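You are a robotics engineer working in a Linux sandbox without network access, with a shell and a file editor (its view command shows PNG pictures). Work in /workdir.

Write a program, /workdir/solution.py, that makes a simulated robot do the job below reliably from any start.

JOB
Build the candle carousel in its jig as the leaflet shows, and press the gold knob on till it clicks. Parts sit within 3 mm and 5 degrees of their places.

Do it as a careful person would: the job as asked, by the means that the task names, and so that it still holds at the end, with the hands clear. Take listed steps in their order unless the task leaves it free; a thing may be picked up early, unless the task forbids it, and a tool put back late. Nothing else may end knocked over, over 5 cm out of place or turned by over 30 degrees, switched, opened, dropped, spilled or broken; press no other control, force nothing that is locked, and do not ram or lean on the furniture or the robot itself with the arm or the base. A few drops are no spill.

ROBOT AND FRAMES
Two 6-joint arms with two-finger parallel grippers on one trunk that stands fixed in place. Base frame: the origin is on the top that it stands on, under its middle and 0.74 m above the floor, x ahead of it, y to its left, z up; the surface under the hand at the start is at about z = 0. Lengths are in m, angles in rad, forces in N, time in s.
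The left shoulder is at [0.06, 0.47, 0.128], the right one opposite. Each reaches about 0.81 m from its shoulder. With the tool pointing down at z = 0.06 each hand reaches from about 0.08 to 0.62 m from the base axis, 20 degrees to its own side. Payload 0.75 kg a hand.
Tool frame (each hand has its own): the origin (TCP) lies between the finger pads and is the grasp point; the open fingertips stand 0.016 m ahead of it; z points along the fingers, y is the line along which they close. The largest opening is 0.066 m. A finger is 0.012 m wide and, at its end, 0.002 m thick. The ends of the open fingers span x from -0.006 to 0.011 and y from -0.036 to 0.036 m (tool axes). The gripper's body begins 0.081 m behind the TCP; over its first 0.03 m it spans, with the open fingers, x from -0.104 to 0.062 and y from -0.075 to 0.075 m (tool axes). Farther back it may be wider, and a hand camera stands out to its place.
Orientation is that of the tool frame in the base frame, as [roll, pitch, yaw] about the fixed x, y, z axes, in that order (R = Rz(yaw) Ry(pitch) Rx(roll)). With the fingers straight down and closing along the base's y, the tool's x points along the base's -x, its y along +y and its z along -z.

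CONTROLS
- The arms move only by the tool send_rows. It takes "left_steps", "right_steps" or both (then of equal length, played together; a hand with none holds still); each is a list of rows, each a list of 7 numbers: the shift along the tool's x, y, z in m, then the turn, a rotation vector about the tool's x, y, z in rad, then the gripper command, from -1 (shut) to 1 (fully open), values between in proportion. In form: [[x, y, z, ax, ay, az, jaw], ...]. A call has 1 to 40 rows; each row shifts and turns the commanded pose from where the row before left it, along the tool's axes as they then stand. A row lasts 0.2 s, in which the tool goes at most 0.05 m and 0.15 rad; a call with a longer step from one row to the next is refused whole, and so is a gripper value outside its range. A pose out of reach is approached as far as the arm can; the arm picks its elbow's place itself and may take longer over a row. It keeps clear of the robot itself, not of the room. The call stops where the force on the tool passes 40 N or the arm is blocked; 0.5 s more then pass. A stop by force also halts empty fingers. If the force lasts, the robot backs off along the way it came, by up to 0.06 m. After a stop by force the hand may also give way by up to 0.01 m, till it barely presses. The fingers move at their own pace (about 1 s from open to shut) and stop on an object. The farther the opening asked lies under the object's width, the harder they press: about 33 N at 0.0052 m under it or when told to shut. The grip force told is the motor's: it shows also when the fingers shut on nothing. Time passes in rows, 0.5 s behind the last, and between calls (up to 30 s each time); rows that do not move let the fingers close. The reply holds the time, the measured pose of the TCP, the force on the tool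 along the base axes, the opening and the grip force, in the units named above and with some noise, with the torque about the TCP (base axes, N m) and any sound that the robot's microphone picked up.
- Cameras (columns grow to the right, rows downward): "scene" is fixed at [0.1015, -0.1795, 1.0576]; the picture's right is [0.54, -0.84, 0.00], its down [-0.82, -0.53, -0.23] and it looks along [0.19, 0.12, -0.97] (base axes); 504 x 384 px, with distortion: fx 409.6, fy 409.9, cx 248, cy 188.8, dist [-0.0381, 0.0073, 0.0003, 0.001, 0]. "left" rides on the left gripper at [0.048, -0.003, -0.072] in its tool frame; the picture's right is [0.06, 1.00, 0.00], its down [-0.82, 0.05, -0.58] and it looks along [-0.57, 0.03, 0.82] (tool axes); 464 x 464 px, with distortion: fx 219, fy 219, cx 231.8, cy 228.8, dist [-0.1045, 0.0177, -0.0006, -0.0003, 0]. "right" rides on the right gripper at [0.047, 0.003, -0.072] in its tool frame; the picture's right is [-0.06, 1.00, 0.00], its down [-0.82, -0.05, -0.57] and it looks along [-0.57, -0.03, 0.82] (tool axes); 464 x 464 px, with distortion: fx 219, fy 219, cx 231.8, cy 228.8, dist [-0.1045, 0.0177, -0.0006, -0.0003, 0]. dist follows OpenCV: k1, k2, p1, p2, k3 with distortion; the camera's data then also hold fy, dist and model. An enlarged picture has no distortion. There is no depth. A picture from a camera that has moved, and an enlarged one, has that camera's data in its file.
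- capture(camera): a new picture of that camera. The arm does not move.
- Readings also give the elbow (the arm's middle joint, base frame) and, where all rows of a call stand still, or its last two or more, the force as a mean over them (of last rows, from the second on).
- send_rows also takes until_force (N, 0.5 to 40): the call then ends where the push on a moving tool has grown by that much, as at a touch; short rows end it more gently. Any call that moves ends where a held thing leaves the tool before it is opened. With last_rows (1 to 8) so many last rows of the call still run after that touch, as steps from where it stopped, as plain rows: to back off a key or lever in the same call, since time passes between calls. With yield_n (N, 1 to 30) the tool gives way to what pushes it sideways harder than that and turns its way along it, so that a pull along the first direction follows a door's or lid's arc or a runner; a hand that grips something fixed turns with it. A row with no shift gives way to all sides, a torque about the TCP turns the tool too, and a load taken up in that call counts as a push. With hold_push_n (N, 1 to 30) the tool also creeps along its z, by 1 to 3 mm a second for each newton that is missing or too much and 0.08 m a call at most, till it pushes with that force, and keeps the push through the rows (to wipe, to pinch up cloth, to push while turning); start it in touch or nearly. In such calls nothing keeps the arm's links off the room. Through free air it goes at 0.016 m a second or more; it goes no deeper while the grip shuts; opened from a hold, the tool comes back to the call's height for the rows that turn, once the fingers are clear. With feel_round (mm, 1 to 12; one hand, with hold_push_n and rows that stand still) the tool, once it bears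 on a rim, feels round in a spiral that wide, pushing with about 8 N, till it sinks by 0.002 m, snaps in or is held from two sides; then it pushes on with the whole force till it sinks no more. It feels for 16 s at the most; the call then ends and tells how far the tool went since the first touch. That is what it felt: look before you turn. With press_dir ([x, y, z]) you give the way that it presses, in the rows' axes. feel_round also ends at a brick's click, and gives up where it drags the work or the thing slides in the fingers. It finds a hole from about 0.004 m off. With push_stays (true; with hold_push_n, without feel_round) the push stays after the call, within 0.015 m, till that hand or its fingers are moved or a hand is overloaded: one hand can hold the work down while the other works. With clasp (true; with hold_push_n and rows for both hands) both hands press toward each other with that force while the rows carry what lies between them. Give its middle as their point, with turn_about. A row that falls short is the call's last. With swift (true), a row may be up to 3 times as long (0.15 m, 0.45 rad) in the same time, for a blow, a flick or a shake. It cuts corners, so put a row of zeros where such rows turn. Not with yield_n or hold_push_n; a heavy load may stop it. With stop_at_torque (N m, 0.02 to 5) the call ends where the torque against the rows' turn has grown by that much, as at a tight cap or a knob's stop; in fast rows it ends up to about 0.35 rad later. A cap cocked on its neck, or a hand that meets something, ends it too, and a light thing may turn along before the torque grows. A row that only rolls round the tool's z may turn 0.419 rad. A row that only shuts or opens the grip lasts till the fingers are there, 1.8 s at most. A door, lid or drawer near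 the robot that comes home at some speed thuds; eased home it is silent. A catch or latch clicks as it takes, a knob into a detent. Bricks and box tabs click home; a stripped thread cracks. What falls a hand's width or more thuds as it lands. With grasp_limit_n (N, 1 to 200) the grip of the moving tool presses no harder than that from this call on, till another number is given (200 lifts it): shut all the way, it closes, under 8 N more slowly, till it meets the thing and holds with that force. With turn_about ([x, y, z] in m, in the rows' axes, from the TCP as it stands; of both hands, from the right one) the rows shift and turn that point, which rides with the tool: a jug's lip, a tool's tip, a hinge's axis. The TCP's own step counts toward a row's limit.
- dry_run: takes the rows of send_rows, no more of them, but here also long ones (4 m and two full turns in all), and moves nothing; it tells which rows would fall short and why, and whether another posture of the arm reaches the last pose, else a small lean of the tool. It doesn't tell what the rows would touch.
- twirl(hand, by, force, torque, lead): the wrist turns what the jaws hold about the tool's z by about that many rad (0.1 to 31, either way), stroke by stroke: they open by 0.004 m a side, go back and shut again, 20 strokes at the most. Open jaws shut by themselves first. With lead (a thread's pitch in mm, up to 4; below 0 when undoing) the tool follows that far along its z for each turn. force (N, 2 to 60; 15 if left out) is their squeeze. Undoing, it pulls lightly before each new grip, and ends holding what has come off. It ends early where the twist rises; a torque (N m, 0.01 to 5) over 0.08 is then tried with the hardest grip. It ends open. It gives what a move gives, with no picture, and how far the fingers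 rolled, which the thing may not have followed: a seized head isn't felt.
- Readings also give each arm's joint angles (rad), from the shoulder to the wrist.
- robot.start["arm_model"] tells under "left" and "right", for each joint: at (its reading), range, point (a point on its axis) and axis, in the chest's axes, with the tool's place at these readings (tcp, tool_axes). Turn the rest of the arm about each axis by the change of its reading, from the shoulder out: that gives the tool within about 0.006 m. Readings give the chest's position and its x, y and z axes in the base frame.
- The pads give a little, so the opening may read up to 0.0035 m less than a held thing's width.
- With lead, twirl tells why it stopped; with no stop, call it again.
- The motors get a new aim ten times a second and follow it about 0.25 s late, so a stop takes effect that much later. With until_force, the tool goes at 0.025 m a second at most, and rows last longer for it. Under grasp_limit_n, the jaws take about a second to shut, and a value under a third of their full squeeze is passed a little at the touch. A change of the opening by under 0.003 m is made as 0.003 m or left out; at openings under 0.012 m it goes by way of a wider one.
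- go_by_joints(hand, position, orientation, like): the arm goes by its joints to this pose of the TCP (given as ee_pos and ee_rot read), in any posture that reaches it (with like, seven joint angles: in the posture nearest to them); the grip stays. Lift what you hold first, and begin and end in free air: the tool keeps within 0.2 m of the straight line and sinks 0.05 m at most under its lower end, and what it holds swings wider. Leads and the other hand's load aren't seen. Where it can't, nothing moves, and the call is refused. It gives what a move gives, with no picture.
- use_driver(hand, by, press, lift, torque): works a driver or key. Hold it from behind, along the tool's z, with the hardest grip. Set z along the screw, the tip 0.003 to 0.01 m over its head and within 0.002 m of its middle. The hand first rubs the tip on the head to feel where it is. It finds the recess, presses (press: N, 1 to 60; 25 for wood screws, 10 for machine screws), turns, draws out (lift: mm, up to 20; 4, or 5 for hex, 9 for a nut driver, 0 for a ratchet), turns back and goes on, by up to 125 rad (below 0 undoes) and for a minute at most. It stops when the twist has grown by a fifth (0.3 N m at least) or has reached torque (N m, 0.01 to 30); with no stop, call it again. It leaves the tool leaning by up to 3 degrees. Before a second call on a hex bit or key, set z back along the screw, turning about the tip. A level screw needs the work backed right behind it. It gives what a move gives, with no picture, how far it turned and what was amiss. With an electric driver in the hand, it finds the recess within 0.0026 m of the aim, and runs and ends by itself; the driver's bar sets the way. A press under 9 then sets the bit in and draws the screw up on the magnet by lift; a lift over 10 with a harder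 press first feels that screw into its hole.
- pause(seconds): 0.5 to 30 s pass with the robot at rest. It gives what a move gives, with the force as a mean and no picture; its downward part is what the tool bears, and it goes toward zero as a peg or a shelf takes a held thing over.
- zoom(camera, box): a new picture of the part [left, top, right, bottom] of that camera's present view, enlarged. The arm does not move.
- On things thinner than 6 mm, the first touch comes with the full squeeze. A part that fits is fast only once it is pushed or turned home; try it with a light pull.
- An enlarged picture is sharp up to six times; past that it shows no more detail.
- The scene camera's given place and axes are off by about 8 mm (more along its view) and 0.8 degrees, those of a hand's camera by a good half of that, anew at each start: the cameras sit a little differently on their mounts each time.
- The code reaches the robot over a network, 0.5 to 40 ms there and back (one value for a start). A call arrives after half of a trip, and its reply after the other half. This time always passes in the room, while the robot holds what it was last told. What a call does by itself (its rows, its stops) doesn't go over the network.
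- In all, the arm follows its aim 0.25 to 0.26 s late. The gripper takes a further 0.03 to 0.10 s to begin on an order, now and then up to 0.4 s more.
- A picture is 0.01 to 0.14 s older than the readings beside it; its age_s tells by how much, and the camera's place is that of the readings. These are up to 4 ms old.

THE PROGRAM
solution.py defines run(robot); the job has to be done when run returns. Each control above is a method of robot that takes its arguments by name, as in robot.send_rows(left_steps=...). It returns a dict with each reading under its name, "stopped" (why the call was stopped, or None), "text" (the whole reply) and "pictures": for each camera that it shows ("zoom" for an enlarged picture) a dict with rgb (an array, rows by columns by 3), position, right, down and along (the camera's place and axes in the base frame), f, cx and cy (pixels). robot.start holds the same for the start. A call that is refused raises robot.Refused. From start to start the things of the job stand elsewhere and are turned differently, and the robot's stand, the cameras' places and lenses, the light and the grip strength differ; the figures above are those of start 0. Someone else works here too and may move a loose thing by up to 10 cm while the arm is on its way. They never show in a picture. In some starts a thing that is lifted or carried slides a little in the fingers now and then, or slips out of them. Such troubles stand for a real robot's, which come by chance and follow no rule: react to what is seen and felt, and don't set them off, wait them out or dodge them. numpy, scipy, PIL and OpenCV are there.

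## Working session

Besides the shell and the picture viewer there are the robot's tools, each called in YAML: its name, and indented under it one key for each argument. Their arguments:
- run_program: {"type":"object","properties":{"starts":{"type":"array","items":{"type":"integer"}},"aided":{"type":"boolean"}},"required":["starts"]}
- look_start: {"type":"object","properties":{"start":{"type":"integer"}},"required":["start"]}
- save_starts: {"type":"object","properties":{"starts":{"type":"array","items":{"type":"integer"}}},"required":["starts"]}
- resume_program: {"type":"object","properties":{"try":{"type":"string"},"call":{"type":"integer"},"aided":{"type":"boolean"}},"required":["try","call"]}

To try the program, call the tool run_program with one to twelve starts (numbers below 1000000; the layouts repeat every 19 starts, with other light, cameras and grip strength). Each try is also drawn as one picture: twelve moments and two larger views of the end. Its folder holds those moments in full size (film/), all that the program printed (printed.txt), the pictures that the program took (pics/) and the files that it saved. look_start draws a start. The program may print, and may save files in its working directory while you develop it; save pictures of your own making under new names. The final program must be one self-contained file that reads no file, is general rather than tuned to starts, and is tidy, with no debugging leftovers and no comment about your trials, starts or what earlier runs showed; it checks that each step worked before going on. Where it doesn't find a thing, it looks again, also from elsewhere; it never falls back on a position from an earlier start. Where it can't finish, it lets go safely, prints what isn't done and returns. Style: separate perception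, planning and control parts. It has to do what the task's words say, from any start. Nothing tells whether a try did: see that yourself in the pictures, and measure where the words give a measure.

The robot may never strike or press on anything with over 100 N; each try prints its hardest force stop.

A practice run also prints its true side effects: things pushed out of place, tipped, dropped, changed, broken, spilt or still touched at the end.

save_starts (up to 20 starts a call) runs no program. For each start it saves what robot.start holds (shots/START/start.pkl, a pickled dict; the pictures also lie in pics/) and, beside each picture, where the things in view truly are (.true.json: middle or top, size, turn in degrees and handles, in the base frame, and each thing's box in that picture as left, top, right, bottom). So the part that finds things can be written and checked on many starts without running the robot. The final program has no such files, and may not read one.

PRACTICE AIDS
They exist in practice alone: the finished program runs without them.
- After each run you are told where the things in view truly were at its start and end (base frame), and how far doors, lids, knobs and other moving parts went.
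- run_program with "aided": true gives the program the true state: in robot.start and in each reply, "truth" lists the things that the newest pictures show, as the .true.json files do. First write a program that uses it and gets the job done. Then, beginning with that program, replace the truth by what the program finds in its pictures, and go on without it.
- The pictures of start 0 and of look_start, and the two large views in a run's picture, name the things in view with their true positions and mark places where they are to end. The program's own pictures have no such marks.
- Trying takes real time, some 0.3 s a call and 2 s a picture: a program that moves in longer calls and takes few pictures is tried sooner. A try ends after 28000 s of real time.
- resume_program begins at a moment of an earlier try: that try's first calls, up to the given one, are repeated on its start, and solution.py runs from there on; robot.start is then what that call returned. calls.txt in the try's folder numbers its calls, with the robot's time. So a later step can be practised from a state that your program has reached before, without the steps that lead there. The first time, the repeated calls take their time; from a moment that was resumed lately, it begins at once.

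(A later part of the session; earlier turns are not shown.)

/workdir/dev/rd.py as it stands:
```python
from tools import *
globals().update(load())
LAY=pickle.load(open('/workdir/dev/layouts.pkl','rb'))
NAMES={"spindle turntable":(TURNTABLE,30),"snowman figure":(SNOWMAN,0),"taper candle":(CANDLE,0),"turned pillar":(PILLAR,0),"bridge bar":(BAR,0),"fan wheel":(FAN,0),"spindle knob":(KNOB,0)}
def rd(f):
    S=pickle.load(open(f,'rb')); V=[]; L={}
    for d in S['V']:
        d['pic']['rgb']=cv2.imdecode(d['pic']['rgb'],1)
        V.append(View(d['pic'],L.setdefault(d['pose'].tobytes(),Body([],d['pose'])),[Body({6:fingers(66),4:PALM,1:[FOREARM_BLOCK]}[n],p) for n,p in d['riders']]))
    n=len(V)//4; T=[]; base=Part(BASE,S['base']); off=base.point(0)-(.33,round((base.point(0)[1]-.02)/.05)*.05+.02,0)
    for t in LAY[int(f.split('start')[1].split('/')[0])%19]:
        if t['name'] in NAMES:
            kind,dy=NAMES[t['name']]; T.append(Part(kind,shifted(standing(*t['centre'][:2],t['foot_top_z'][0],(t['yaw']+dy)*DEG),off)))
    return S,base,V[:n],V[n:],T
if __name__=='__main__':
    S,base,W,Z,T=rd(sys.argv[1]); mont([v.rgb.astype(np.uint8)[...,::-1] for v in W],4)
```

```bash
cd /workdir && cat src/e_arm.py src/g_hand.py
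```

```text
# ======================================================================================
# Planning: the arms
# ======================================================================================

SHOULDERS = {"left": np.array([0.06, 0.47, 0.128]), "right": np.array([0.06, -0.47, 0.128])}
UPPER_ARM, ELBOW_KINK = np.hypot(0.3, 0.05955), np.arctan2(0.3, 0.05955)
FOREARM, WRIST_TO_TCP = 0.3, 0.1997
TOOL_AXES = np.array([[0.0, 0, 1], [0, 1, 0], [-1, 0, 0]])
# Well inside the joints' ranges, and away from the stretched elbow and the straight wrist.
LOWEST = np.array([-2.0, -1.45, 0.38, -2.4, 0.3, -2.75])
HIGHEST = np.array([2.0, 1.1, 2.75, 2.4, 2.02, 2.75])


def slack(joints):
    """How far the nearest joint is from the end of its working range; negative beyond it."""
    return np.minimum(joints - LOWEST, HIGHEST - joints).min(-1)


def tool_at(place, heading, tilt):
    """Tool poses whose fingers lean from straight down by the tilt, toward the heading."""
    return frames(about(2, heading) @ about(1, np.pi / 2 - np.asarray(tilt)) @ TOOL_AXES, place)


def weight_torques(joints):
    """Roughly what the arm's own weight asks of each joint, in N m."""
    _, shoulder, elbow, roll, pitch, _ = np.moveaxis(np.asarray(joints), -1, 0)
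    slope = np.pi / 2 - shoulder - elbow
    level, steep = np.cos(slope), np.sin(slope)
    at_elbow = 2.9 * level + 0.53 * (level * np.cos(pitch) + steep * np.cos(roll) * np.sin(pitch))
    return np.stack([0 * slope, at_elbow + 5.5 * np.cos(ELBOW_KINK - shoulder), at_elbow,
                     -0.53 * level * np.sin(roll) * np.sin(pitch),
                     0.53 * (level * np.cos(roll) * np.cos(pitch) + steep * np.sin(pitch)), 0 * slope], -1)


class Arm:
    """How one arm stands, given the readings of its joints. The errors are the joints' offsets
    and the shift and turn of the arm on its stand and of the camera on its mount."""

    DOUBT = np.r_[np.array([1.5, 1, 1, 3, 2.5, 3]) * DEG, doubt((4, 4, 1.5), (0.5, 0.5, 0.1)), doubt((4, 4, 8), 0.5)]

    def __init__(self, side, given_mount=None):
        self.side, self.given_mount = side, frame() if given_mount is None else given_mount
        self.assume(np.zeros(18))

    def assume(self, errors):
        self.errors, self.offsets = errors, errors[:6]
        self.root = nudged(frame(pos=SHOULDERS[self.side]), errors[6:12])
        self.mount = self.given_mount @ nudged(frame(), errors[12:])

    def links(self, joints):
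        """The frames of forearm and tool, for one set of joint angles or many."""
        q = np.moveaxis(joints + self.offsets, -1, 0)
        waist = about(2, q[0])
        elbow = UPPER_ARM * (waist @ about(1, q[1] - ELBOW_KINK))[..., 0]
        fore = waist @ about(1, q[1] + q[2] - np.pi / 2)
        tool = fore @ about(0, q[3]) @ about(1, q[4]) @ about(0, q[5]) @ TOOL_AXES
        tcp = elbow + FOREARM * fore[..., 0] + WRIST_TO_TCP * tool[..., 2]
        return self.root @ frames(fore, elbow), self.root @ frames(tool, tcp)

    def kink(self, joints):
        """The corner of the upper arm, which sticks out behind the elbow."""
        q = np.moveaxis(joints + self.offsets, -1, 0)
        return apply(self.root, UPPER_ARM * np.sin(ELBOW_KINK) * (about(2, q[0]) @ about(1, q[1]))[..., 2])

    def tool(self, joints):
        return self.links(joints)[1]

    def lens(self, joints):
        return self.tool(joints) @ self.mount

    def joints(self, tool):
        """Joint angles for tool poses; the elbow is left stretched where one is out of reach."""
        tool = inverse(self.root) @ tool
        wrist = tool[..., :3, 3] - WRIST_TO_TCP * tool[..., :3, 2]
        out, up, span = norm(wrist[..., :2]), wrist[..., 2], norm(wrist)
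        waist = np.arctan2(wrist[..., 1], wrist[..., 0])
        rise = np.arctan2(up, out) + np.arccos(np.clip((UPPER_ARM ** 2 + span ** 2 - FOREARM ** 2)
                                                       / (2 * UPPER_ARM * span), -1, 1))
        slope = np.arctan2(up - UPPER_ARM * np.sin(rise), out - UPPER_ARM * np.cos(rise))
        rest = about(1, slope) @ about(2, -waist) @ tool[..., :3, :3] @ TOOL_AXES.T
        return np.stack([waist, ELBOW_KINK - rise, np.pi / 2 - slope - ELBOW_KINK + rise,
                         np.arctan2(rest[..., 1, 0], -rest[..., 2, 0]), np.arccos(np.clip(rest[..., 0, 0], -1, 1)),
                         np.arctan2(rest[..., 0, 1], rest[..., 0, 2])], -1) - self.offsets

    def slopes(self, joints, point):
        """How a point that rides with the tool moves for a radian of each joint (3 by 6)."""
        local = np.r_[apply(inverse(self.tool(joints)), point), 1]
        return ((self.tool(joints + 1e-5 * np.eye(6)) @ local)[:, :3] - point).T / 1e-5

    def straight(self, start, goal, step):
        """Joint angles along the straight line between two tool poses."""
        twist = twist_between(start, goal)
        count = int(max(norm(twist[:3]), 0.2 * norm(twist[3:])) / step) + 1
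        return self.joints(np.array([nudged(start, twist * k / count) for k in range(1, count + 1)]))

    def parked(self):
        outward = -np.sign(SHOULDERS[self.side][1]) * 8 * DEG
        return self.joints(tool_at(SHOULDERS[self.side] + about(2, outward) @ (0.27, 0, 0.17), outward, 15 * DEG))


class Calibration:
    """Finds the arms' errors and the place of the base from what the hand cameras saw."""

    def __init__(self, arms):
        self.arms = arms
        self.place = np.zeros(3)
        self.base_sights = {side: [] for side in arms}
        self.finger_sights = {side: [] for side in arms}

    @property
    def base(self):
        return standing(self.place[0], self.place[1], 0.0, self.place[2])

    @staticmethod
    def sight(lens, other, least):
        """A fitted lens as seen from another frame, with a matrix that weighs departures from it."""
        axes = np.kron(np.eye(2), other[:3, :3])
        spread = axes.T @ lens.spread @ axes + np.diag(least ** 2)
        return inverse(other) @ lens.pose, np.linalg.inv(np.linalg.cholesky(spread))

    def saw_base(self, side, read, lens, base):
        self.base_sights[side].append((read, *self.sight(lens, base, doubt(0.3, 0.07))))

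    def saw_fingers(self, side, lens, tool):
        self.finger_sights[side].append(self.sight(lens, tool, doubt(0.2, 0.08)))

    def misfit(self, values):
        self.place = values[:3]
        rows = []
        for (side, arm), errors in zip(self.arms.items(), values[3:].reshape(len(self.arms), -1)):
            arm.assume(errors)
            rows.append(errors / arm.DOUBT)
            if self.base_sights[side]:
                read, seen, weights = map(np.array, zip(*self.base_sights[side]))
                twists = twist_between(seen, inverse(self.base) @ arm.lens(read))
                rows.append(np.einsum("nij,nj->ni", weights, twists).ravel())
            rows += [weights @ twist_between(seen, arm.mount) for seen, weights in self.finger_sights[side]]
        return np.concatenate(rows)

    def solve(self):
        values = np.concatenate([self.place] + [arm.errors for arm in self.arms.values()])
        for _ in range(4):
            misfit = self.misfit(values)
            slopes = np.array([self.misfit(values + step) - misfit for step in 1e-6 * np.eye(len(values))]).T / 1e-6
            trust = 1 / np.sqrt(1 + np.abs(misfit) / 3)
            step = np.linalg.lstsq(slopes * trust[:, None], -misfit * trust, rcond=None)[0]
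            values = values + step
            if np.abs(step).max() < 5e-4:
                break
        return self.misfit(values)
# ======================================================================================
# Control
# ======================================================================================

FULL_OPENING = 66 * MM
COMPLIANCE = np.array([3, 2.85, 3.2, 6, 7, 7]) * 1e-3    # of the joints, in rad for a N m


class Trouble(Exception):
    """A step didn't go as meant."""


def pose_in(reply, side):
    return frame(Rotation.from_euler("xyz", reply[side + "_ee_rot"]).as_matrix(), reply[side + "_ee_pos"])


def lens_in(picture):
    axes = np.c_[picture["right"], picture["down"], picture["along"]]
    return frame(Rotation.from_matrix(axes).as_matrix(), picture["position"])


class Link:
    """The robot, with its latest readings."""

    def __init__(self, robot):
        self.robot, self.reply, self.heard = robot, robot.start, ""

    def call(self, name, **arguments):
        try:
            reply = getattr(self.robot, name)(**arguments)
        except self.robot.Refused as refusal:
            raise Trouble(f"{name} was refused: {refusal}") from refusal
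        self.heard += str(reply.get("heard") or "")
        if "left_ee_pos" in reply:
            self.reply = reply
        return reply

    def snapped(self):
        return "snap" in self.heard or "click" in self.heard

    def picture(self, camera, box=None):
        reply = self.call("capture", camera=camera) if box is None else self.call("zoom", camera=camera, box=box)
        return next(iter(reply["pictures"].values()))


class Hand:
    """Moves one arm by its joint angles. A joint hangs off its command by its load and trails
    it by its friction; both are allowed for, and what is left over is learnt on the way."""

    def __init__(self, link, side):
        self.link, self.side = link, side
        self.as_read = Arm(side)
        self.arm = Arm(side, inverse(pose_in(link.reply, side)) @ lens_in(link.reply["pictures"][side]))
        self.aim, self.aim_known = pose_in(link.reply, side), False
        self.asked_opening = FULL_OPENING
        self.learnt = np.zeros((2, 6))
        self.held, self.in_hand = None, None

    @property
    def joints(self):
        return self.as_read.joints(pose_in(self.link.reply, self.side))

    @property
    def command(self):
        return self.as_read.joints(self.aim)

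    @property
    def tool(self):
        return self.arm.tool(self.joints)

    @property
    def opening(self):
        return self.link.reply[self.side + "_grip_width"]

    @property
    def force(self):
        return np.array(self.link.reply[self.side + "_ft_force"])

    @property
    def empty(self):
        return self.opening < 1.5 * MM

    def play(self, joints, way):
        """By how much the joints' readings lie above their commands when they go that way (+1, -1, 0)."""
        torque = weight_torques(joints)
        friction = np.array([3.3, 3.5, 8.5, 3.5, 4, 3]) + np.abs(torque) * (0, 1.7, 0, 0, 0, 0)
        usual = torque * COMPLIANCE - way * friction * 1e-3
        return usual + self.learnt[0] + way * self.learnt[1]

    def send(self, commands, **options):
        """Plays commanded joint angles, one set a row. The robot takes rows to 0.1 mm and
        1 mrad, so each row makes up for what the one before lost."""
        rows = []
        for pose in self.as_read.tool(np.array(commands)):
            twist = twist_between(self.aim, pose)
            for left in range(int(max(norm(twist[:3]) / 0.048, norm(twist[3:]) / 0.145)) + 1, 0, -1):
                step = twist_between(frame(), inverse(self.aim) @ pose) / left
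                shift, spin = step[:3].round(4), step[3:].round(3)
                self.aim = self.aim @ frame(turn(spin), shift)
                rows.append(np.r_[shift, spin, min(2 * self.asked_opening / FULL_OPENING - 1, 1)].tolist())
        for start in range(0, len(rows), 40):
            reply = self.link.call("send_rows", **{self.side + "_steps": rows[start:start + 40]}, **options)
            if reply["stopped"]:
                self.aim, self.aim_known = self.as_read.tool(self.joints - self.play(self.joints, 0)), False
                raise Trouble(f"the {self.side} arm was stopped: {reply['stopped']}")

    def follow(self, path, learn=False):
        """Goes through joint angles, one set a row."""
        path = np.vstack([self.joints, path])
        ways = np.clip(np.diff(path, axis=0) / 0.0003, -1, 1)
        self.send(path[1:] - self.play(path[1:], ways))
        if learn:
            sure = (np.abs(ways[-1]) == 1) & (ways[-1] * (path[-1] - path[max(-4, -len(path))]) > 0.006)
            self.learnt += 0.15 * sure * np.clip(self.joints - path[-1], -0.008, 0.008) * (np.ones(6), ways[-1])

    def travel(self, corners):
        """Goes along a path in joint space, slowing down at each corner."""
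        path = []
        for start, end in zip(corners, corners[1:]):
            tools = self.arm.tool(np.linspace(start, end, 21))
            twists = twist_between(tools[:-1], tools[1:])
            count = int(20 * max(norm(twists[:, :3]).max() / 0.028, norm(twists[:, 3:]).max() / 0.095)) + 3
            pace = np.minimum(np.minimum(np.arange(count) + 0.7, np.arange(count)[::-1] + 0.4), 1.8)
            path += list(start + np.outer(pace.cumsum() / pace.sum(), end - start))
        self.follow(path, learn=True)

    def line(self, goal, step=0.01, learn=False):
        path = self.arm.straight(self.tool, goal, step)
        if slack(path).min() < -0.12:
            raise Trouble(f"the {self.side} arm doesn't reach")
        self.follow(path, learn)

    def relax(self):
        """Takes the load off the joints, so that friction alone holds them where they are."""
        self.send([self.joints - self.play(self.joints, 0)])

    def jump(self, joints):
        """Goes by the robot's own joint motion, which also makes the commanded pose known."""
        pose = self.as_read.tool(joints - self.play(joints, 0))
        place, angles = pose[:3, 3].round(4), Rotation.from_matrix(pose[:3, :3]).as_euler("xyz").round(3)
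        self.link.call("go_by_joints", hand=self.side, position=place.tolist(), orientation=angles.tolist(),
                       like=list(self.link.reply[self.side + "_joint angles"]))
        self.aim, self.aim_known = frame(Rotation.from_euler("xyz", angles).as_matrix(), place), True

    def grip(self, opening):
        self.asked_opening = opening
        self.send([self.command])

    def view(self, lens, around=None, radius=None):
        """A picture; if a place is given, an enlarged one that shows the radius around it."""
        box = None
        if around is not None:
            wide = View(self.link.robot.start["pictures"][self.side], lens)
            middle, depth = wide.project(around)
            half = np.clip(radius / max(depth, 0.02) * wide.focal[0], wide.size[0] / 12 + 1, wide.size[0] / 2 - 1)
            middle = np.clip(middle, half, wide.size - half)
            box = [int(value) for value in np.r_[middle - half, middle + half]]
        return View(self.link.picture(self.side, box), lens, [self.fingers()])

    def holds(self):
        """Whether the hand still has what it took; the fingers are given time to shut on nothing."""
        if self.held:
            with contextlib.suppress(Trouble):
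                self.grip(0.0)
                self.send([self.command] * 3)
            if self.empty:
                self.held = None
        return self.held is not None

    def shows(self, joints, points):
        """For postures and points: whether the camera has the point in sight, clear of the open fingers."""
        view, tools = View(self.link.robot.start["pictures"][self.side], Body([], self.arm.mount)), self.arm.tool(joints)
        hidden = grown(painted(view, [Body(fingers(FULL_OPENING / MM) + PALM, frame())]) >= 0, 4)
        pixels, depth = view.project((points - tools[:, None, :3, 3]) @ tools[:, :3, :3])
        return view.inside(pixels, 25) & (depth > 0) & (sample(hidden.astype(np.float32), pixels) == 0)

    def lens(self):
        return Body([], self.arm.lens(self.joints))

    def fingers(self):
        return Body(fingers(round(self.opening / MM * 4) / 4), self.tool)

    def bodies(self):
        """What the arm hides from other cameras."""
        fore, tool = self.arm.links(self.joints)
        return [self.fingers(), Body(PALM, tool), Body([FOREARM_BLOCK], fore)]

    def bulk(self, opening=None):
        """The hand with what it holds, in the tool frame."""
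        pieces = [(hand_bulk(round((opening or self.opening) / MM)), np.eye(4))]
        return Bulk.of(pieces + ([(self.held.kind.load, self.in_hand)] if self.held else []))


class Approach:
    """Brings a tool to goals along one direction. After the same run-up every joint trails its
    command alike, so what one run missed by is made up for in the next."""

    def __init__(self, hand, goal, run_up):
        self.hand, self.along, end = hand, unit(run_up), hand.arm.joints(goal)
        back = hand.arm.joints(shifted(goal, run_up)) - end
        self.way = np.where(back > 0, -1, 1)
        self.back = -self.way * np.maximum(np.abs(back), 0.005)
        self.trail, self.runs, self.unloaded, self.beyond = hand.play(end, self.way), 0, hand.force, 0.0

    def run(self, goal):
        """Goes to the start of the run-up, and from there to the goal; tells whether it got there."""
        hand, end, self.beyond = self.hand, self.hand.arm.joints(goal), 0.0
        if slack(end) < -0.15:
            raise Trouble(f"the {hand.side} arm doesn't reach")
        lead = hand.arm.straight(hand.tool, hand.arm.tool(end + self.back), 8 * MM)
        lead -= self.trail + hand.play(end, -self.way) - hand.play(end, self.way)
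        hand.send([*lead, lead[-1], *(end + np.outer(np.linspace(1, 0, 6), self.back) - self.trail)])
        if self.runs and self.short_of(goal) > 3.5 * MM and self.load() > 4:
            return False
        self.runs, self.unloaded = self.runs + 1, hand.force
        self.trail += (hand.joints - hand.command - self.trail) * max(1 / self.runs, 0.5)
        return True

    def short_of(self, goal):
        return (self.hand.tool[:3, 3] - goal[:3, 3]) @ self.along

    def load(self):
        """How much harder than at the end of the last free run the tool is pushed back."""
        return (self.hand.force - self.unloaded) @ self.along

    def go_on(self, goal):
        """Goes farther the same way, a stretch at a time, till the tool is at the goal or meets something."""
        hand = self.hand
        path = hand.arm.straight(*(shifted(pose, -self.beyond * self.along) for pose in (hand.tool, goal)), 2.5 * MM)
        for first in range(0, len(path), 4):
            hand.send(path[first:first + 4] - self.trail)
            if self.load() > 6 and self.short_of(hand.arm.tool(path[first:first + 4][-1])) > self.beyond + 1.5 * MM:
                return
        for _ in range(3):
            if self.short_of(goal) < 0.6 * MM or self.load() > 3.5:
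                break
            self.beyond = min(self.beyond + min(self.short_of(goal), 2.5 * MM), 7.5 * MM)
            hand.send([hand.arm.joints(shifted(goal, -self.beyond * self.along)) - self.trail] * 2)

    def push(self, goal, newtons):
        """Strains the joints so that they push that much harder, and steers the pads back
        toward the line that runs through the goal."""
        hand, pad = self.hand, apply(self.hand.tool, PAD)
        aside = apply(goal, PAD) - pad
        aside -= (aside @ self.along) * self.along
        step = newtons * COMPLIANCE * (-self.along @ hand.arm.slopes(hand.joints, pad))
        step += hand.arm.joints(shifted(hand.tool, 0.7 * aside / max(norm(aside) / (2 * MM), 1))) - hand.joints
        hand.send(hand.command + np.outer((0.5, 1, 1), step))

    def miss(self, goal, points):
        """How far, across the approach, points of the tool frame are from where the goal has them."""
        return norm(np.cross(apply(self.hand.tool, points) - apply(goal, points), self.along)).max()

    def settle(self, goal, points, tolerance, tries=5):
        """Repeats the run till the points are near enough; stops if the way is barred or the grip changes."""
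        opening = self.hand.opening
        for _ in range(tries):
            if not self.run(goal) or abs(self.hand.opening - opening) > MM or self.miss(goal, points) < tolerance:
                break
```

```bash
cd /workdir && cat dev/lg.py dev/a1.py dev/drop.py; ls runs/032_start3 runs/032_start5 runs/032_start10 | grep -v "^fit"
```

```text
# ---- logging hooks
import traceback
def _wrap(cls, name, before=None, after=None):
    old = getattr(cls, name)
    def new(self, *a, **k):
        x = before(self, *a, **k) if before else None
        try: r = old(self, *a, **k)
        except Trouble as e:
            if not getattr(e, "told", 0):
                e.told = 1; print("!!!!!", e, "@", "/".join(f.name for f in traceback.extract_tb(e.__traceback__) if f.name not in ("new", "_s", "_c")), f"call {CALLS[0]}")
            raise
        if after: after(self, r, x, *a, **k)
        return r
    setattr(cls, name, new)
CALLS = [0]; BENCH = []
def _cnt(s, *a, **k): CALLS[0] += 1
_wrap(Link, "call", _cnt)
def _T(): return f"t={BENCH[0].link.reply['t']:.0f} call {CALLS[0]}"
def _P(p): return f"{p.kind.name} {p.point(0)/MM} lean {lean_of(p.pose)/DEG:.1f} yaw {yaw_of(p.pose)/DEG:.0f} sup {p.support:.2f}{' seated' if p.seat else ''}"
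_wrap(Bench, "__init__", None, lambda s, r, x, *a: BENCH.append(s))
_wrap(Bench, "calibrate", None, lambda s, r, x: print("calibrated", _T(), _P(s.base)))
_wrap(Fitter, "make", lambda s, m: print("=====", m.part.kind.name, m.hand.side, type(m.seat).__name__, m.part.point(0)/MM, "->", m.seat.pose[:3, 3]/MM, f"tilt {180-lean_of(m.tool)/DEG:.0f} merit {m.merit:.1f}", _T()))
_wrap(Fitter, "grasp", None, lambda s, r, x, h, *a: print("gripped", f"{h.opening/MM:.1f}", _T()))
_wrap(Watcher, "inspect", lambda s, h, p, r: p.pose, lambda s, r, x, h, p, reach: print("inspect", _P(p), "moved", f"{apart(p.kind, x, p.pose)/MM:.1f}"))
def _w(s, r, x, h, seat=None, helper=None):
    p = h.held; d = apart(p.kind, x, h.in_hand) / MM
    if d > 6: print("slid", f"{d:.1f}", twist_between(x, h.in_hand) / doubt(1, 1))
    print("watch", f"{p.support:.2f} d={d:.1f}", (np.array(seat.offset(p)) / MM, f"lean {lean_of(inverse(seat.pose) @ p.pose)/DEG:.1f}") if seat else p.point(0) / MM, f"w={h.opening/MM:.1f} fz={h.force[2]:.1f}", "" if helper or not seat else "nohelp", _T())
_wrap(Watcher, "watch", lambda s, h, *a: h.in_hand, _w)
_gfit = Glance.fit
def _gf(s, starts, doubts, *a):
    _gfit(s, starts, doubts, *a)
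    if sys._getframe(1).f_code.co_name == "confirm":
        seat = sys._getframe(1).f_locals["seat"]; print("confirm", f"{s.part.support:.2f}", np.array(seat.offset(s.part)) / MM, f"lean {lean_of(inverse(seat.pose) @ s.part.pose)/DEG:.1f}", _T())
Glance.fit = _gf
def _tk(s, r, x):
    print("stock", len(s.wide), "views", f"cpu {time.process_time()-x:.0f}", _T())
    for p in s.bench.things:
        if p.kind is not RACK: print("    ", _P(p))
def _tk0(s):
    if KEEP:
        pickle.dump(dict(base=s.bench.base.pose, arms=[(h.arm.errors, h.arm.given_mount) for h in s.bench.hands], things=[(p.kind.name, p.pose, p.seat is not None) for p in s.bench.things],
          V=[dict(pic={k: (cv2.imencode('.png', x)[1] if k == 'rgb' else x) for k, x in v.pic.items()}, pose=v.lens.pose, riders=[(len(r.solids), r.pose) for r in v.riders]) for v in s.wide + s.close]), open(f"round{CALLS[0]:04d}.pkl", "wb"))
    return time.process_time()
KEEP = True
_wrap(Stocktaking, "take", _tk0, _tk)
for _n in ("run", "go_on", "push"):
    _wrap(Approach, _n, None, lambda s, r, x, goal, *a, _n=_n: print("   ", _n, r if r is False else "", f"short {s.short_of(goal)/MM:.1f} miss {s.miss(goal, [PAD])/MM:.1f} load {s.load():.1f}"))
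for _n in ("clear", "put_away", "back_out", "release", "withdraw", "press", "set_down"):
    _wrap(Fitter, _n, lambda s, h, *a, _n=_n, **k: print(">", _n, h.side, _T()))
for _c_, _n in ((Planner, "move"), (Planner, "move_aside"), (Scout, "survey"), (Bench, "park")):
    _wrap(_c_, _n, lambda *a: time.process_time(), lambda s, r, x, *a, _n=_n: time.process_time() - x > 8 and print("slow", _n, f"{time.process_time()-x:.0f}"))
for _c_, _n in ((Job, "build"), (Scout, "survey"), (Bench, "calibrate")):
    def _mk(old):
        def new(self):
            try: return old(self)
            except (ValueError, IndexError): print("!!!!! BUG", traceback.format_exc()); raise
        return new
    setattr(_c_, _n, _mk(getattr(_c_, _n)))
_run = run
def run(robot):
    try: _run(robot)
    except BaseException:
        print(traceback.format_exc()); builtins.print(traceback.format_exc()[-400:])
    finally:
        print("CPU", f"{time.process_time():.0f}", _T()); save()
from rd import *
import sim0 as sim
def bench_of(f):
    S,base,W,Z,T=rd(f); b=Bench(sim.Fake(0))
    for h,(e,m) in zip(b.hands,S['arms']): h.arm.given_mount=m; h.arm.assume(e)
    b.base=base; b.things.append(base); return b,W,Z,T
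for f in sys.argv[1:] if __name__=='__main__' else ():
    b,W,Z,T=bench_of(f); t=time.time(); Stocktaking(b,W,Z).take()
    print(f,f'{time.time()-t:.0f}s',' '.join(f"{p.kind.name[:2]}{p.support:.2f}/"+(f"{min(norm(p.point(0)-q.point(0)) for q in T if q.kind is p.kind)/MM:.0f}/{lean_of(p.pose)/DEG:.0f}" if p.kind in KIT else '') for p in b.things if p.kind is not RACK))
# ---- test hook: lets go of some parts on the way, to exercise the recovery
KEEP = True
_DR = dict(plan=None, rng=None)
_follow = Hand.follow
def _fl(self, path, learn=False):
    if _DR["plan"] is None:
        seed = int(abs(self.link.robot.start["left_ft_force"][0] * 1000 + self.link.robot.start["left_ee_pos"][0] * 1e5)) % 100000
        _DR["rng"] = rng = np.random.default_rng(seed)
        _DR["plan"] = [DROP_KINDS[k] for k in rng.permutation(len(DROP_KINDS))[:DROP_N]]
        _DR["where"] = {k: rng.choice(["lift", "carry"]) for k in DROP_KINDS}
    names = [f.name for f in traceback.extract_stack()]
    if self.held and self.held.kind in _DR["plan"] and _DR["where"][self.held.kind] in names and len(path) > 2:
        _DR["plan"].remove(self.held.kind)
        share = _DR["rng"].uniform(0.5, 1) if "lift" in names else _DR["rng"].uniform(0.05, 0.7)
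        _follow(self, path[:max(int(len(path) * share), 1)])
        print("!!!!! DROP", self.held.kind.name, ((self.tool @ self.in_hand)[:3, 3] / MM).round())
        self.grip(self.opening + 0.005); self.send([self.command] * 3); self.asked_opening = 0.0
        e = Trouble("test drop"); e.told = 1; raise e
    _follow(self, path, learn)
Hand.follow = _fl
DROP_KINDS, DROP_N = [TURNTABLE, SNOWMAN, CANDLE, PILLAR, PILLAR, BAR, FAN, KNOB], 4
runs/032_start10:
calls.txt
film
film.png
log.txt
pics
printed.txt
round0108.pkl
round0140.pkl
round0469.pkl
round0879.pkl
round0932.pkl
round0984.pkl
round1094.pkl
round1147.pkl
round1200.pkl
round1310.pkl
round1362.pkl
round1415.pkl
round1525.pkl
round1578.pkl
round1632.pkl
round1764.pkl
round1818.pkl
round1871.pkl
sends.pkl
solution.py

runs/032_start3:
calls.txt
film
film.png
log.txt
pics
printed.txt
round0108.pkl
round0140.pkl
round0214.pkl
round0369.pkl
round0657.pkl
round0770.pkl
round0842.pkl
round0916.pkl
round0989.pkl
round1063.pkl
sends.pkl
solution.py

runs/032_start5:
calls.txt
film
film.png
log.txt
pics
printed.txt
round0106.pkl
round0163.pkl
round0238.pkl
round0271.pkl
round0418.pkl
round0600.pkl
round0673.pkl
round0747.pkl
round0819.pkl
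round0892.pkl
sends.pkl
solution.py
```

```bash
cd /workdir && sed -n 325,392p runs/032_start3/log.txt | cut -c1-150 | grep -v "^    \(run\|go_on\)"; echo; sed -n 255,278p runs/032_start5/log.txt | cut -c1-150; cat dev/rd.py dev/sim0.py | head -70
```

```text
watch 0.50 d=1.3 (array([1.28, 7.8 ]), 'lean 1.5') w=19.0 fz=1.5  t=874 call 557
  fit 122 fitting: snowman 0.47 [ 0.56  0.41 -0.55 -0.01 -1.36  0.03]; lens 0.69 [ 0.09 -0.39 -0.45  0.08  0.04  0.03]; lens 0.65 [-0.31  0.05  0.4  -
  fit 123 fitting: snowman 0.45 [ 0.75  0.18  0.07  0.54 -0.85  0.04]; lens 0.71 [ 0.16 -0.36 -0.48  0.07  0.03  0.01]; lens 0.64 [-0.38 -0.07  0.5  -
  fit 124 fitting: snowman 0.48 [ 0.75  0.61 -0.45  0.72 -1.14  0.06]; lens 0.72 [ 0.18 -0.34 -0.49  0.07  0.03  0.01]; lens 0.65 [-0.51 -0.19  0.64 -
  fit 125 fitting: snowman 0.46 [-4.    1.9  -0.95  2.98  7.05 -0.07]; lens 0.73 [ 0.2  -0.32 -0.5   0.07  0.03  0.  ]; lens 0.63 [-0.63 -0.36  0.82 -
  fit 126 fitting: snowman 0.41 [-5.67  2.12 -2.44  4.22 11.9  -0.14]; lens 0.72 [ 0.19 -0.34 -0.5   0.07  0.03  0.01]; lens 0.62 [-0.5  -0.21  0.69 -
watch 0.48 d=1.6 (array([2.  , 8.21]), 'lean 2.3') w=19.0 fz=1.8  t=894 call 567
  fit 127 fitting: snowman 0.10 [-0.26  1.14 -0.26  0.23 -0.64  0.01]; lens 0.62 [ 0.19 -0.53 -0.24  0.09  0.09  0.06]; lens 0.55 [-0.55 -0.06  0.73 -
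  fit 128 fitting: snowman 0.12 [ 0.2   0.48  0.08  0.12 -0.32  0.01]; lens 0.62 [ 0.18 -0.54 -0.23  0.09  0.09  0.06]; lens 0.56 [-0.54 -0.07  0.73 -
  fit 129 fitting: snowman 0.15 [ 0.76  0.44 -2.33  0.59  2.08  0.17]; lens 0.66 [ 0.18 -0.54 -0.23  0.09  0.09  0.06]; lens 0.56 [-0.59 -0.08  0.74 -
  fit 130 fitting: snowman 0.10 [ 2.83  0.77  0.31  0.1   0.5  -0.01]; lens 0.62 [ 0.18 -0.54 -0.23  0.09  0.09  0.06]; lens 0.60 [-0.55 -0.04  0.71 -
  fit 131 fitting: snowman 0.14 [ 2.85 -0.09  1.24  0.11  2.16  0.52]; lens 0.61 [ 0.17 -0.55 -0.22  0.1   0.09  0.06]; lens 0.49 [-0.53 -0.02  0.58 -
  fit 132 fitting: snowman 0.10 [-0.59  2.95 -3.49  0.34 -0.1   0.  ]; lens 0.60 [ 0.48  0.75 -2.06  0.39  0.06  0.1 ]; lens 0.55 [-0.53 -0.05  0.87 -
  fit 133 fitting: snowman 0.12 [-0.39  3.07 -1.61 -0.02 -0.33 -0.  ]; lens 0.58 [ 0.47  0.75 -2.05  0.4   0.06  0.1 ]; lens 0.59 [-0.55 -0.04  0.86 -
  fit 134 fitting: snowman 0.11 [-1.09  0.54 -0.35  0.32  1.09 -0.03]; lens 0.57 [ 0.47  0.75 -2.04  0.4   0.07  0.1 ]; lens 0.57 [-0.56 -0.04  0.86 -
  fit 135 fitting: snowman 0.17 [ 0.05 -0.47 -0.78  0.04  0.12 -0.03]; lens 0.66 [ 0.47  0.75 -2.05  0.39  0.06  0.1 ]; lens 0.61 [-0.58 -0.06  0.88 -
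  fit 136 fitting: snowman 0.18 [ 0.25  0.52  3.45 -0.14 -0.44  0.65]; lens 0.68 [ 0.47  0.75 -2.05  0.39  0.06  0.1 ]; lens 0.59 [-0.58 -0.04  0.87 -
  fit 137 fitting: snowman 0.16 [-0.77  1.91 -2.03  0.67  2.56  0.05]; lens 0.65 [ 0.47  0.75 -2.05  0.39  0.07  0.1 ]; lens 0.63 [-0.59 -0.07  0.88 -
!!!!! the snowman can't be made out in the fingers @ watch call 578
Mishap: the snowman can't be made out in the fingers.
> clear left t=923 call 579
> withdraw left t=923 call 579
> clear right t=925 call 580
> withdraw right t=925 call 580
stock 14 views cpu 50 t=1017 call 657
     base [331.59  18.77   0.  ] lean 0.0 yaw -0 sup 0.86
     leaflet [682.08  15.47   1.98] lean 0.4 yaw -1 sup 0.86
     bar [517.02 256.93  -0.14] lean 0.3 yaw -89 sup 0.94
     fan [ 172.65 -186.32    0.86] lean 0.2 yaw -0 sup 0.82
     pillar [388.76 241.3    7.68] lean 0.1 yaw 0 sup 0.62
     snowman [360.97  26.49  36.28] lean 9.5 yaw 132 sup 0.90
     snowman [321.11 -10.27  34.07] lean 0.0 yaw -22 sup 1.11 seated
     candle [ 460.42 -124.27    4.99] lean 0.7 yaw 0 sup 0.92
     candle [ 460.19 -178.45    5.08] lean 1.1 yaw -0 sup 0.95
     candle [ 459.85 -232.78    4.82] lean 1.1 yaw -0 sup 0.94
     candle [ 459.63 -287.7     4.25] lean 1.2 yaw -0 sup 0.93
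     knob [ 524.97 -347.97   -0.31] lean 0.2 yaw 18 sup 0.90
     pillar [388.04 175.35   7.69] lean 0.1 yaw 0 sup 0.61
     turntable [331.32  18.99  26.04] lean 0.0 yaw -109 sup 1.03 seated
     snowman [314.27  38.63  55.01] lean 103.8 yaw -180 sup 0.92
slow survey 55
===== snowman left Seat [360.97  26.49  36.28] -> [361.77  24.79  34.03] tilt 43 merit 1.9 t=1017 call 657
  fit 138 fitting: snowman 0.91 [0.35 0.7  0.99 0.19 0.22 3.22]
inspect snowman [361.32  27.19  37.27] lean 9.8 yaw 135 sup 0.91 moved 1.6
  fit 139 fitting: snowman 0.86 [-0.41 -0.47 -0.52  0.88 -0.08  5.8 ]
inspect snowman [360.91  26.71  36.75] lean 9.9 yaw 141 sup 0.86 moved 0.8
  fit 140 fitting: snowman 0.88 [-0.13 -0.02 -0.36  1.03 -0.24  4.89]
inspect snowman [360.78  26.69  36.39] lean 9.8 yaw 146 sup 0.88 moved 0.5
gripped 19.5 t=1064 call 670
  fit 141 fitting: snowman 0.79 [ 0.01 -0.71 -0.86 -0.19 -0.67  0.01]; lens 0.83 [ 0.16 -0.21 -0.34 -0.06 -0.03  0.07]; lens 0.74 [-0.15  0.2   0.22 -
watch 0.79 d=1.1 (array([0.61, 2.09]), 'lean 9.1') w=19.5 fz=-0.1  t=1070 call 676
  fit 142 fitting: snowman 0.78 [-0.71 -0.53 -0.   -0.75  0.8   0.02]; lens 0.82 [ 0.08 -0.11 -0.56 -0.11 -0.02  0.09]; lens 0.73 [-0.33  0.05  0.21 -
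watch 0.78 d=1.1 (array([ 0.17, -0.04]), 'lean 0.4') w=19.5 fz=6.9  t=1076 call 685
> release left t=1076 call 685
  fit 143 fitting: snowman 0.86 [-0.13 -0.06  1.12  0.67 -2.54 -0.92]; lens 0.82 [ 0.29 -0.08 -0.29 -0.1  -0.02  0.  ]; lens 0.79 [-0.05  0.18  0.18 -
confirm 0.86 [ 0.1  -0.08] lean 0.1 t=1082 call 693
Mishap: no hand can take a snowman to its place.
> clear left t=1082 call 693

    run  short 0.2 miss 0.6 load 0.0
    run  short 0.6 miss 0.4 load 0.0
    run  short 0.6 miss 0.2 load 0.0
  fit 80 fitting: snowman 0.52 [ 0.55 -0.11  0.39  0.34 -2.12  0.01]; lens 0.74 [ 0.79  0.26 -0.35 -0.11  0.1  -0.05]; lens 0.70 [ 0.18  1.03  0.1  -0
  fit 81 fitting: snowman 0.52 [ 0.28  0.07 -0.01  0.08 -0.32  0.  ]; lens 0.75 [ 0.79  0.26 -0.37 -0.1   0.1  -0.05]; lens 0.69 [ 0.19  1.01  0.12 -0
  fit 82 fitting: snowman 0.52 [-0.03 -0.14  0.32  0.23 -1.05  0.  ]; lens 0.75 [ 0.79  0.27 -0.38 -0.11  0.09 -0.05]; lens 0.69 [ 0.17  1.01  0.12 -0
  fit 83 fitting: snowman 0.48 [-5.42 -1.14  0.48 -1.36  7.66  0.01]; lens 0.74 [ 0.81  0.26 -0.37 -0.1   0.1  -0.05]; lens 0.67 [ 0.17  0.97  0.13 -0
  fit 84 fitting: snowman 0.58 [ 5.02  0.7   1.34  1.6  -9.25 -0.  ]; lens 0.74 [ 0.79  0.26 -0.26 -0.11  0.14 -0.05]; lens 0.73 [ 0.26  1.01  0.12 -0
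watch 0.58 d=1.6 (array([ 0.37, 10.1 ]), 'lean 1.8') w=18.4 fz=2.1  t=838 call 505
    go_on  short -1.0 miss 0.5 load -0.9
  fit 85 fitting: snowman 0.61 [-0.14 -0.05 -0.11 -0.    0.04 -0.  ]; lens 0.73 [ 0.73  0.39 -0.32 -0.12  0.19 -0.14]; lens 0.72 [ 0.24  0.95 -0.   -0
  fit 86 fitting: snowman 0.61 [-0.    0.01 -0.    0.    0.01 -0.  ]; lens 0.73 [ 0.73  0.4  -0.32 -0.12  0.19 -0.15]; lens 0.72 [ 0.24  0.95 -0.   -0
  fit 87 fitting: snowman 0.61 [-2.88 -0.57 -0.32 -0.84  4.44  0.  ]; lens 0.73 [ 0.73  0.4  -0.33 -0.12  0.19 -0.15]; lens 0.72 [ 0.23  0.95 -0.01 -0
  fit 88 fitting: snowman 0.61 [ 2.56  0.47  0.84  0.81 -4.19 -0.01]; lens 0.74 [ 0.73  0.41 -0.31 -0.12  0.19 -0.15]; lens 0.71 [ 0.24  0.95  0.   -0
  fit 89 fitting: snowman 0.42 [-7.19 -1.16 -0.5  -2.   12.01  0.02]; lens 0.74 [ 0.71  0.46 -0.26 -0.13  0.2  -0.16]; lens 0.66 [ 0.12  0.99 -0.09 -0
watch 0.61 d=0.2 (array([0.27, 0.89]), 'lean 0.4') w=18.4 fz=1.2  t=849 call 511
    go_on  short -0.7 miss 0.5 load 0.5
  fit 90 fitting: snowman 0.64 [ 0.12 -0.09  0.2  -0.11  0.09 -0.  ]; lens 0.75 [ 0.84  0.18 -0.11 -0.14  0.16 -0.02]; lens 0.72 [ 0.62  1.03 -0.1  -0
watch 0.64 d=0.3 (array([0.09, 0.09]), 'lean 1.0') w=18.4 fz=2.6  t=859 call 517
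> release left t=859 call 517
  fit 91 fitting: snowman 0.77 [-0.09  0.07  0.35 -0.13  0.17  0.79]; lens 0.77 [ 0.69  0.64 -0.22 -0.18  0.18 -0.15]; lens 0.76 [ 0.18  1.07 -0.29  0
confirm 0.77 [ 0.09 -0.08] lean 0.1 t=865 call 525
Mishap: no hand can take a snowman to its place.
> clear left t=865 call 525
from tools import *
globals().update(load())
LAY=pickle.load(open('/workdir/dev/layouts.pkl','rb'))
NAMES={"spindle turntable":(TURNTABLE,30),"snowman figure":(SNOWMAN,0),"taper candle":(CANDLE,0),"turned pillar":(PILLAR,0),"bridge bar":(BAR,0),"fan wheel":(FAN,0),"spindle knob":(KNOB,0)}
def rd(f):
    S=pickle.load(open(f,'rb')); V=[]; L={}
    for d in S['V']:
        d['pic']['rgb']=cv2.imdecode(d['pic']['rgb'],1)
        V.append(View(d['pic'],L.setdefault(d['pose'].tobytes(),Body([],d['pose'])),[Body({6:fingers(66),4:PALM,1:[FOREARM_BLOCK]}[n],p) for n,p in d['riders']]))
    n=len(V)//4; T=[]; base=Part(BASE,S['base']); off=base.point(0)-(.33,round((base.point(0)[1]-.02)/.05)*.05+.02,0)
    for t in LAY[int(f.split('start')[1].split('/')[0])%19]:
        if t['name'] in NAMES:
            kind,dy=NAMES[t['name']]; T.append(Part(kind,shifted(standing(*t['centre'][:2],t['foot_top_z'][0],(t['yaw']+dy)*DEG),off)))
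    return S,base,V[:n],V[n:],T
if __name__=='__main__':
    S,base,W,Z,T=rd(sys.argv[1]); mont([v.rgb.astype(np.uint8)[...,::-1] for v in W],4)
"""offline kinematic harness: python3 sim.py layouts..."""
from tools import *
import traceback
g=load(); globals().update(g)
LAY=pickle.load(open('/workdir/dev/layouts.pkl','rb'))
YB={0:-.13,11:-.13,18:-.13,4:-.18,15:-.18,7:-.08,13:-.08,2:-.03,6:-.03,12:-.03}
NAMES={"spindle turntable":(TURNTABLE,30),"snowman figure":(SNOWMAN,0),"taper candle":(CANDLE,0),"turned pillar":(PILLAR,0),"bridge bar":(BAR,0),"fan wheel":(FAN,0),"spindle knob":(KNOB,0)}
class Fake:
    class Refused(Exception): pass
    def __init__(s,n):
        s.start=pickle.load(open(f'/workdir/shots/{n}/start.pkl','rb')); s.P={k:pose_in(s.start,k) for k in SHOULDERS}; s.w={k:.066 for k in SHOULDERS}; s.t=0; s.wmin={k:0 for k in SHOULDERS}
    def reply(s):
        r={'stopped':None,'text':'click','t':s.t}
        for k,P in s.P.items(): r.update({k+'_ee_pos':P[:3,3],k+'_ee_rot':Rotation.from_matrix(P[:3,:3]).as_euler('xyz'),k+'_grip_width':s.w[k],k+'_ft_force':[0,0,0],k+'_joint angles':[0]*7})
        return r
    def send_rows(s,left_steps=(),right_steps=(),**o):
        for k,rows in(('left',left_steps),('right',right_steps)):
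            for r in rows:
                if norm(r[:3])>.05 or norm(r[3:6])>.15: raise s.Refused(f'row {r}')
                s.P[k]=s.P[k]@frame(turn(r[3:6]),r[:3]); s.w[k]=max((r[6]+1)*.033,s.wmin[k]); s.t+=.2
        s.t+=.5; return s.reply()
    def go_by_joints(s,hand,position,orientation,**o):
        s.P[hand]=frame(Rotation.from_euler('xyz',orientation).as_matrix(),position); return s.reply()
Hand.play=lambda s,j,w:np.zeros(np.shape(j))
def setup(n,seed=0):
    rng=np.random.default_rng(seed*100+n); robot=Fake(n); b=Bench(robot); yb=YB.get(n,.02)
    for h in b.hands: h.arm.assume(rng.normal(0,1,18)*Arm.DOUBT*.7)
    b.wake(); b.base=Part(BASE,standing(.33,yb,0,BASE_YAW)); b.things=[b.base]
    for t in LAY[n]:
        if t['name'] in NAMES:
            kind,dy=NAMES[t['name']]; b.things.append(Part(kind,standing(*t['centre'][:2],t['foot_top_z'][0],(t['yaw']+dy)*DEG)))
            if kind in(CANDLE,PILLAR): b.things.append(Part(RACK,standing(*t['centre'][:2],0,90*DEG)))
    if len(b.all(SNOWMAN))<3: b.things.append(Part(SNOWMAN,standing(.14,-.06)))
    lf=[t for t in LAY[n] if 'leaflet' in t['name']]
    b.things.append(Part(LEAFLET,standing(*(lf[0]['centre'][:2] if lf else(.679,yb)),0,0)))
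    if seed:
        for p in b.things:
            if p.kind in(TURNTABLE,SNOWMAN,BAR,FAN,KNOB) and rng.random()<.5:
                for _ in range(50):
                    q=standing(*(p.point(0)[:2]+rng.uniform(-.07,.07,2)),0,yaw_of(p.pose)+rng.normal(0,.3))
                    if q[0,3]>.08 and gaps(Bulk(post(p.kind.radius/MM*.85,0,30)),q[None],Bulk.of([(o.kind.bulk,o.pose) for o in b.things if o is not p]+[(POLE,frame())]+[(TURRET,h.arm.root) for h in b.hands]))[0,0]>.02: p.pose=q; break
    b.surveyed=True
    return robot,b
BASE_YAW=0.
COMPLIANCE[:]=0
```

View /workdir/runs/032_start3/film.png

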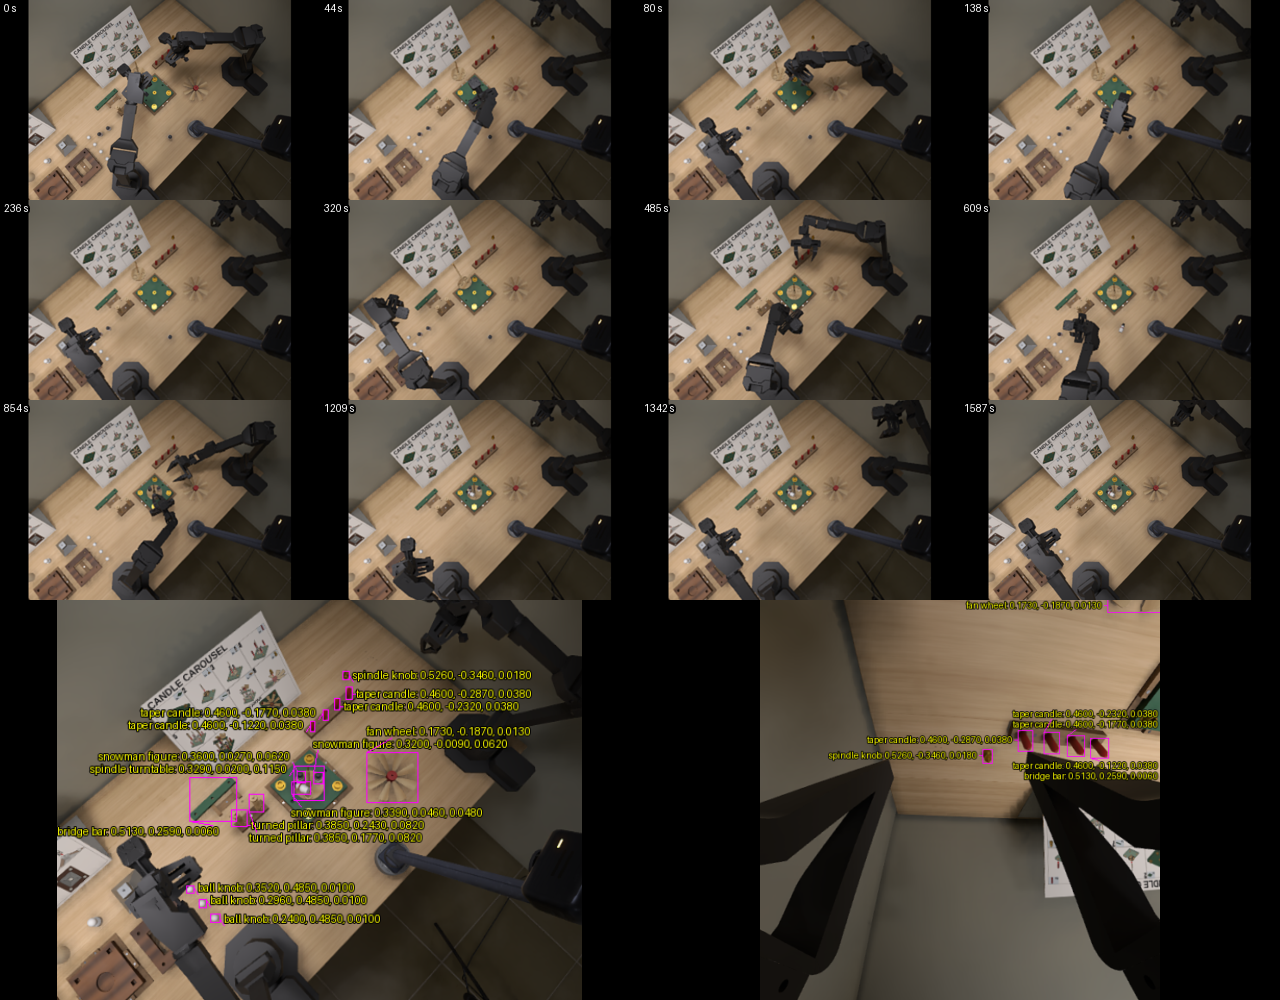

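```bash
cd /workdir && sed -n 150,326p runs/032_start3/log.txt | cut -c1-130 | grep -v "^  fit" | grep -v "^     [a-z]" | tail -75
```

```text
watch 0.58 d=0.6 (array([ 3.14, 29.78]), 'lean 0.6') w=18.5 fz=0.8  t=639 call 392
    run  short -0.8 miss 2.7 load 0.0
    run  short -1.0 miss 0.6 load 0.0
    run  short 0.4 miss 0.6 load 0.0
    run  short -0.3 miss 0.7 load 0.0
    run  short -1.5 miss 0.3 load 0.0
watch 0.64 d=0.2 (array([0.35, 7.57]), 'lean 0.4') w=18.5 fz=1.0  t=662 call 402
    go_on  short -0.3 miss 0.9 load 0.1
watch 0.70 d=0.3 (array([0.31, 1.64]), 'lean 0.1') w=18.5 fz=1.1  t=666 call 409
    go_on  short -0.1 miss 0.4 load 1.1
watch 0.70 d=0.1 (array([0.16, 0.05]), 'lean 0.2') w=18.5 fz=2.1  t=669 call 415
> release left t=669 call 415
confirm 0.79 [ 0.07 -0.02] lean 0.1 t=674 call 423
===== snowman left Seat [375.97 421.43   0.37] -> [361.64  27.61  34.04] tilt 45 merit 2.3 t=674 call 423
inspect snowman [376.36 420.84   1.04] lean 0.1 yaw -1 sup 0.67 moved 1.1
inspect snowman [376.32 420.92   0.72] lean 0.1 yaw -5 sup 0.68 moved 0.3
    run  short -0.4 miss 1.6 load 0.0
    run  short 0.5 miss 0.7 load 0.0
inspect snowman [376.58 421.14   0.79] lean 0.2 yaw -7 sup 0.67 moved 0.3
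    run  short 0.4 miss 1.0 load 0.0
gripped 18.2 t=695 call 436
watch 0.54 d=0.3 [377.01 419.33  45.15] w=18.2 fz=-3.9  t=696 call 439
watch 0.58 d=1.0 (array([ 1.48, 29.18]), 'lean 0.7') w=18.2 fz=-0.3  t=714 call 447
    run  short -2.7 miss 2.1 load 0.0
    run  short 1.1 miss 1.1 load 0.0
    run  short -3.6 miss 0.9 load 0.0
    run  short 1.4 miss 0.4 load 0.0
    run  short 1.6 miss 1.1 load 0.0
watch 0.66 d=0.4 (array([ 1.25, 10.59]), 'lean 0.2') w=18.2 fz=0.6  t=734 call 457
    run  short 1.1 miss 0.3 load 0.0
    run  short 0.6 miss 0.5 load 0.0
    run  short -0.3 miss 0.7 load 0.0
    run  short 0.3 miss 0.6 load 0.0
    run  short -1.5 miss 1.2 load 0.0
watch 0.67 d=0.4 (array([1.33, 7.46]), 'lean 0.4') w=18.2 fz=1.2  t=748 call 467
    run  short 1.3 miss 1.2 load 0.0
    run  short -0.1 miss 0.3 load 0.0
watch 0.66 d=0.3 (array([0.42, 8.8 ]), 'lean 0.2') w=18.2 fz=1.5  t=755 call 474
    go_on  short -0.0 miss 0.5 load 0.4
watch 0.78 d=0.2 (array([0.4 , 2.13]), 'lean 0.0') w=18.2 fz=1.9  t=758 call 480
    go_on  short -0.1 miss 0.0 load -0.3
watch 0.79 d=0.4 (array([0.28, 0.15]), 'lean 0.6') w=18.2 fz=1.2  t=760 call 486
> release left t=760 call 486
confirm 0.82 [ 0.08 -0.09] lean 0.2 t=766 call 494
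===== snowman left Seat [137.7  162.69  13.99] -> [308.78  39.84  34.1 ] tilt 25 merit 2.0 t=766 call 494
inspect snowman [138.81 163.3   11.7 ] lean 92.5 yaw 43 sup 0.86 moved 2.6
inspect snowman [138.52 163.13  11.93] lean 91.9 yaw 36 sup 0.81 moved 0.9
    run  short 0.3 miss 1.3 load 0.0
    run  short -0.8 miss 0.3 load 0.0
inspect snowman [138.56 163.25  11.16] lean 90.5 yaw 26 sup 0.78 moved 0.8
    run  short 0.7 miss 1.0 load 0.0
gripped 19.0 t=787 call 507
watch 0.72 d=2.7 [137.78 162.66  58.28] w=19.0 fz=-2.7  t=789 call 510
watch 0.46 d=3.2 (array([ 5.68, 27.61]), 'lean 2.2') w=19.0 fz=1.6  t=799 call 517
    run  short -0.3 miss 1.4 load 0.0
    run  short -0.9 miss 0.3 load 0.0
watch 0.46 d=3.0 (array([2.79, 8.77]), 'lean 3.0') w=19.0 fz=1.7  t=811 call 524
    run  short -1.3 miss 1.3 load 0.0
    run  short 0.4 miss 0.6 load 0.0
    run  short -1.5 miss 1.0 load 0.0
    run  short 1.3 miss 0.5 load 0.0
    run  short -1.1 miss 0.5 load 0.0
watch 0.52 d=2.9 (array([3.48, 8.17]), 'lean 3.5') w=19.0 fz=2.1  t=831 call 534
    run  short 0.6 miss 0.8 load 0.0
    run  short 0.8 miss 0.2 load 0.0
watch 0.46 d=1.4 (array([0.73, 9.2 ]), 'lean 1.5') w=19.0 fz=1.3  t=844 call 541
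    go_on  short 1.8 miss 1.8 load 4.3
watch 0.55 d=0.7 (array([0.99, 4.93]), 'lean 2.4') w=19.0 fz=5.6  t=854 call 547
    run  short -0.9 miss 0.9 load 0.0
    run  short 0.2 miss 1.6 load 0.0
    run  short 0.4 miss 0.3 load 0.0
    run  short 0.5 miss 0.6 load 0.0
    run  short -0.7 miss 0.1 load 0.0
watch 0.50 d=1.3 (array([1.28, 7.8 ]), 'lean 1.5') w=19.0 fz=1.5  t=874 call 557
    run  short -0.1 miss 0.6 load 0.0
```

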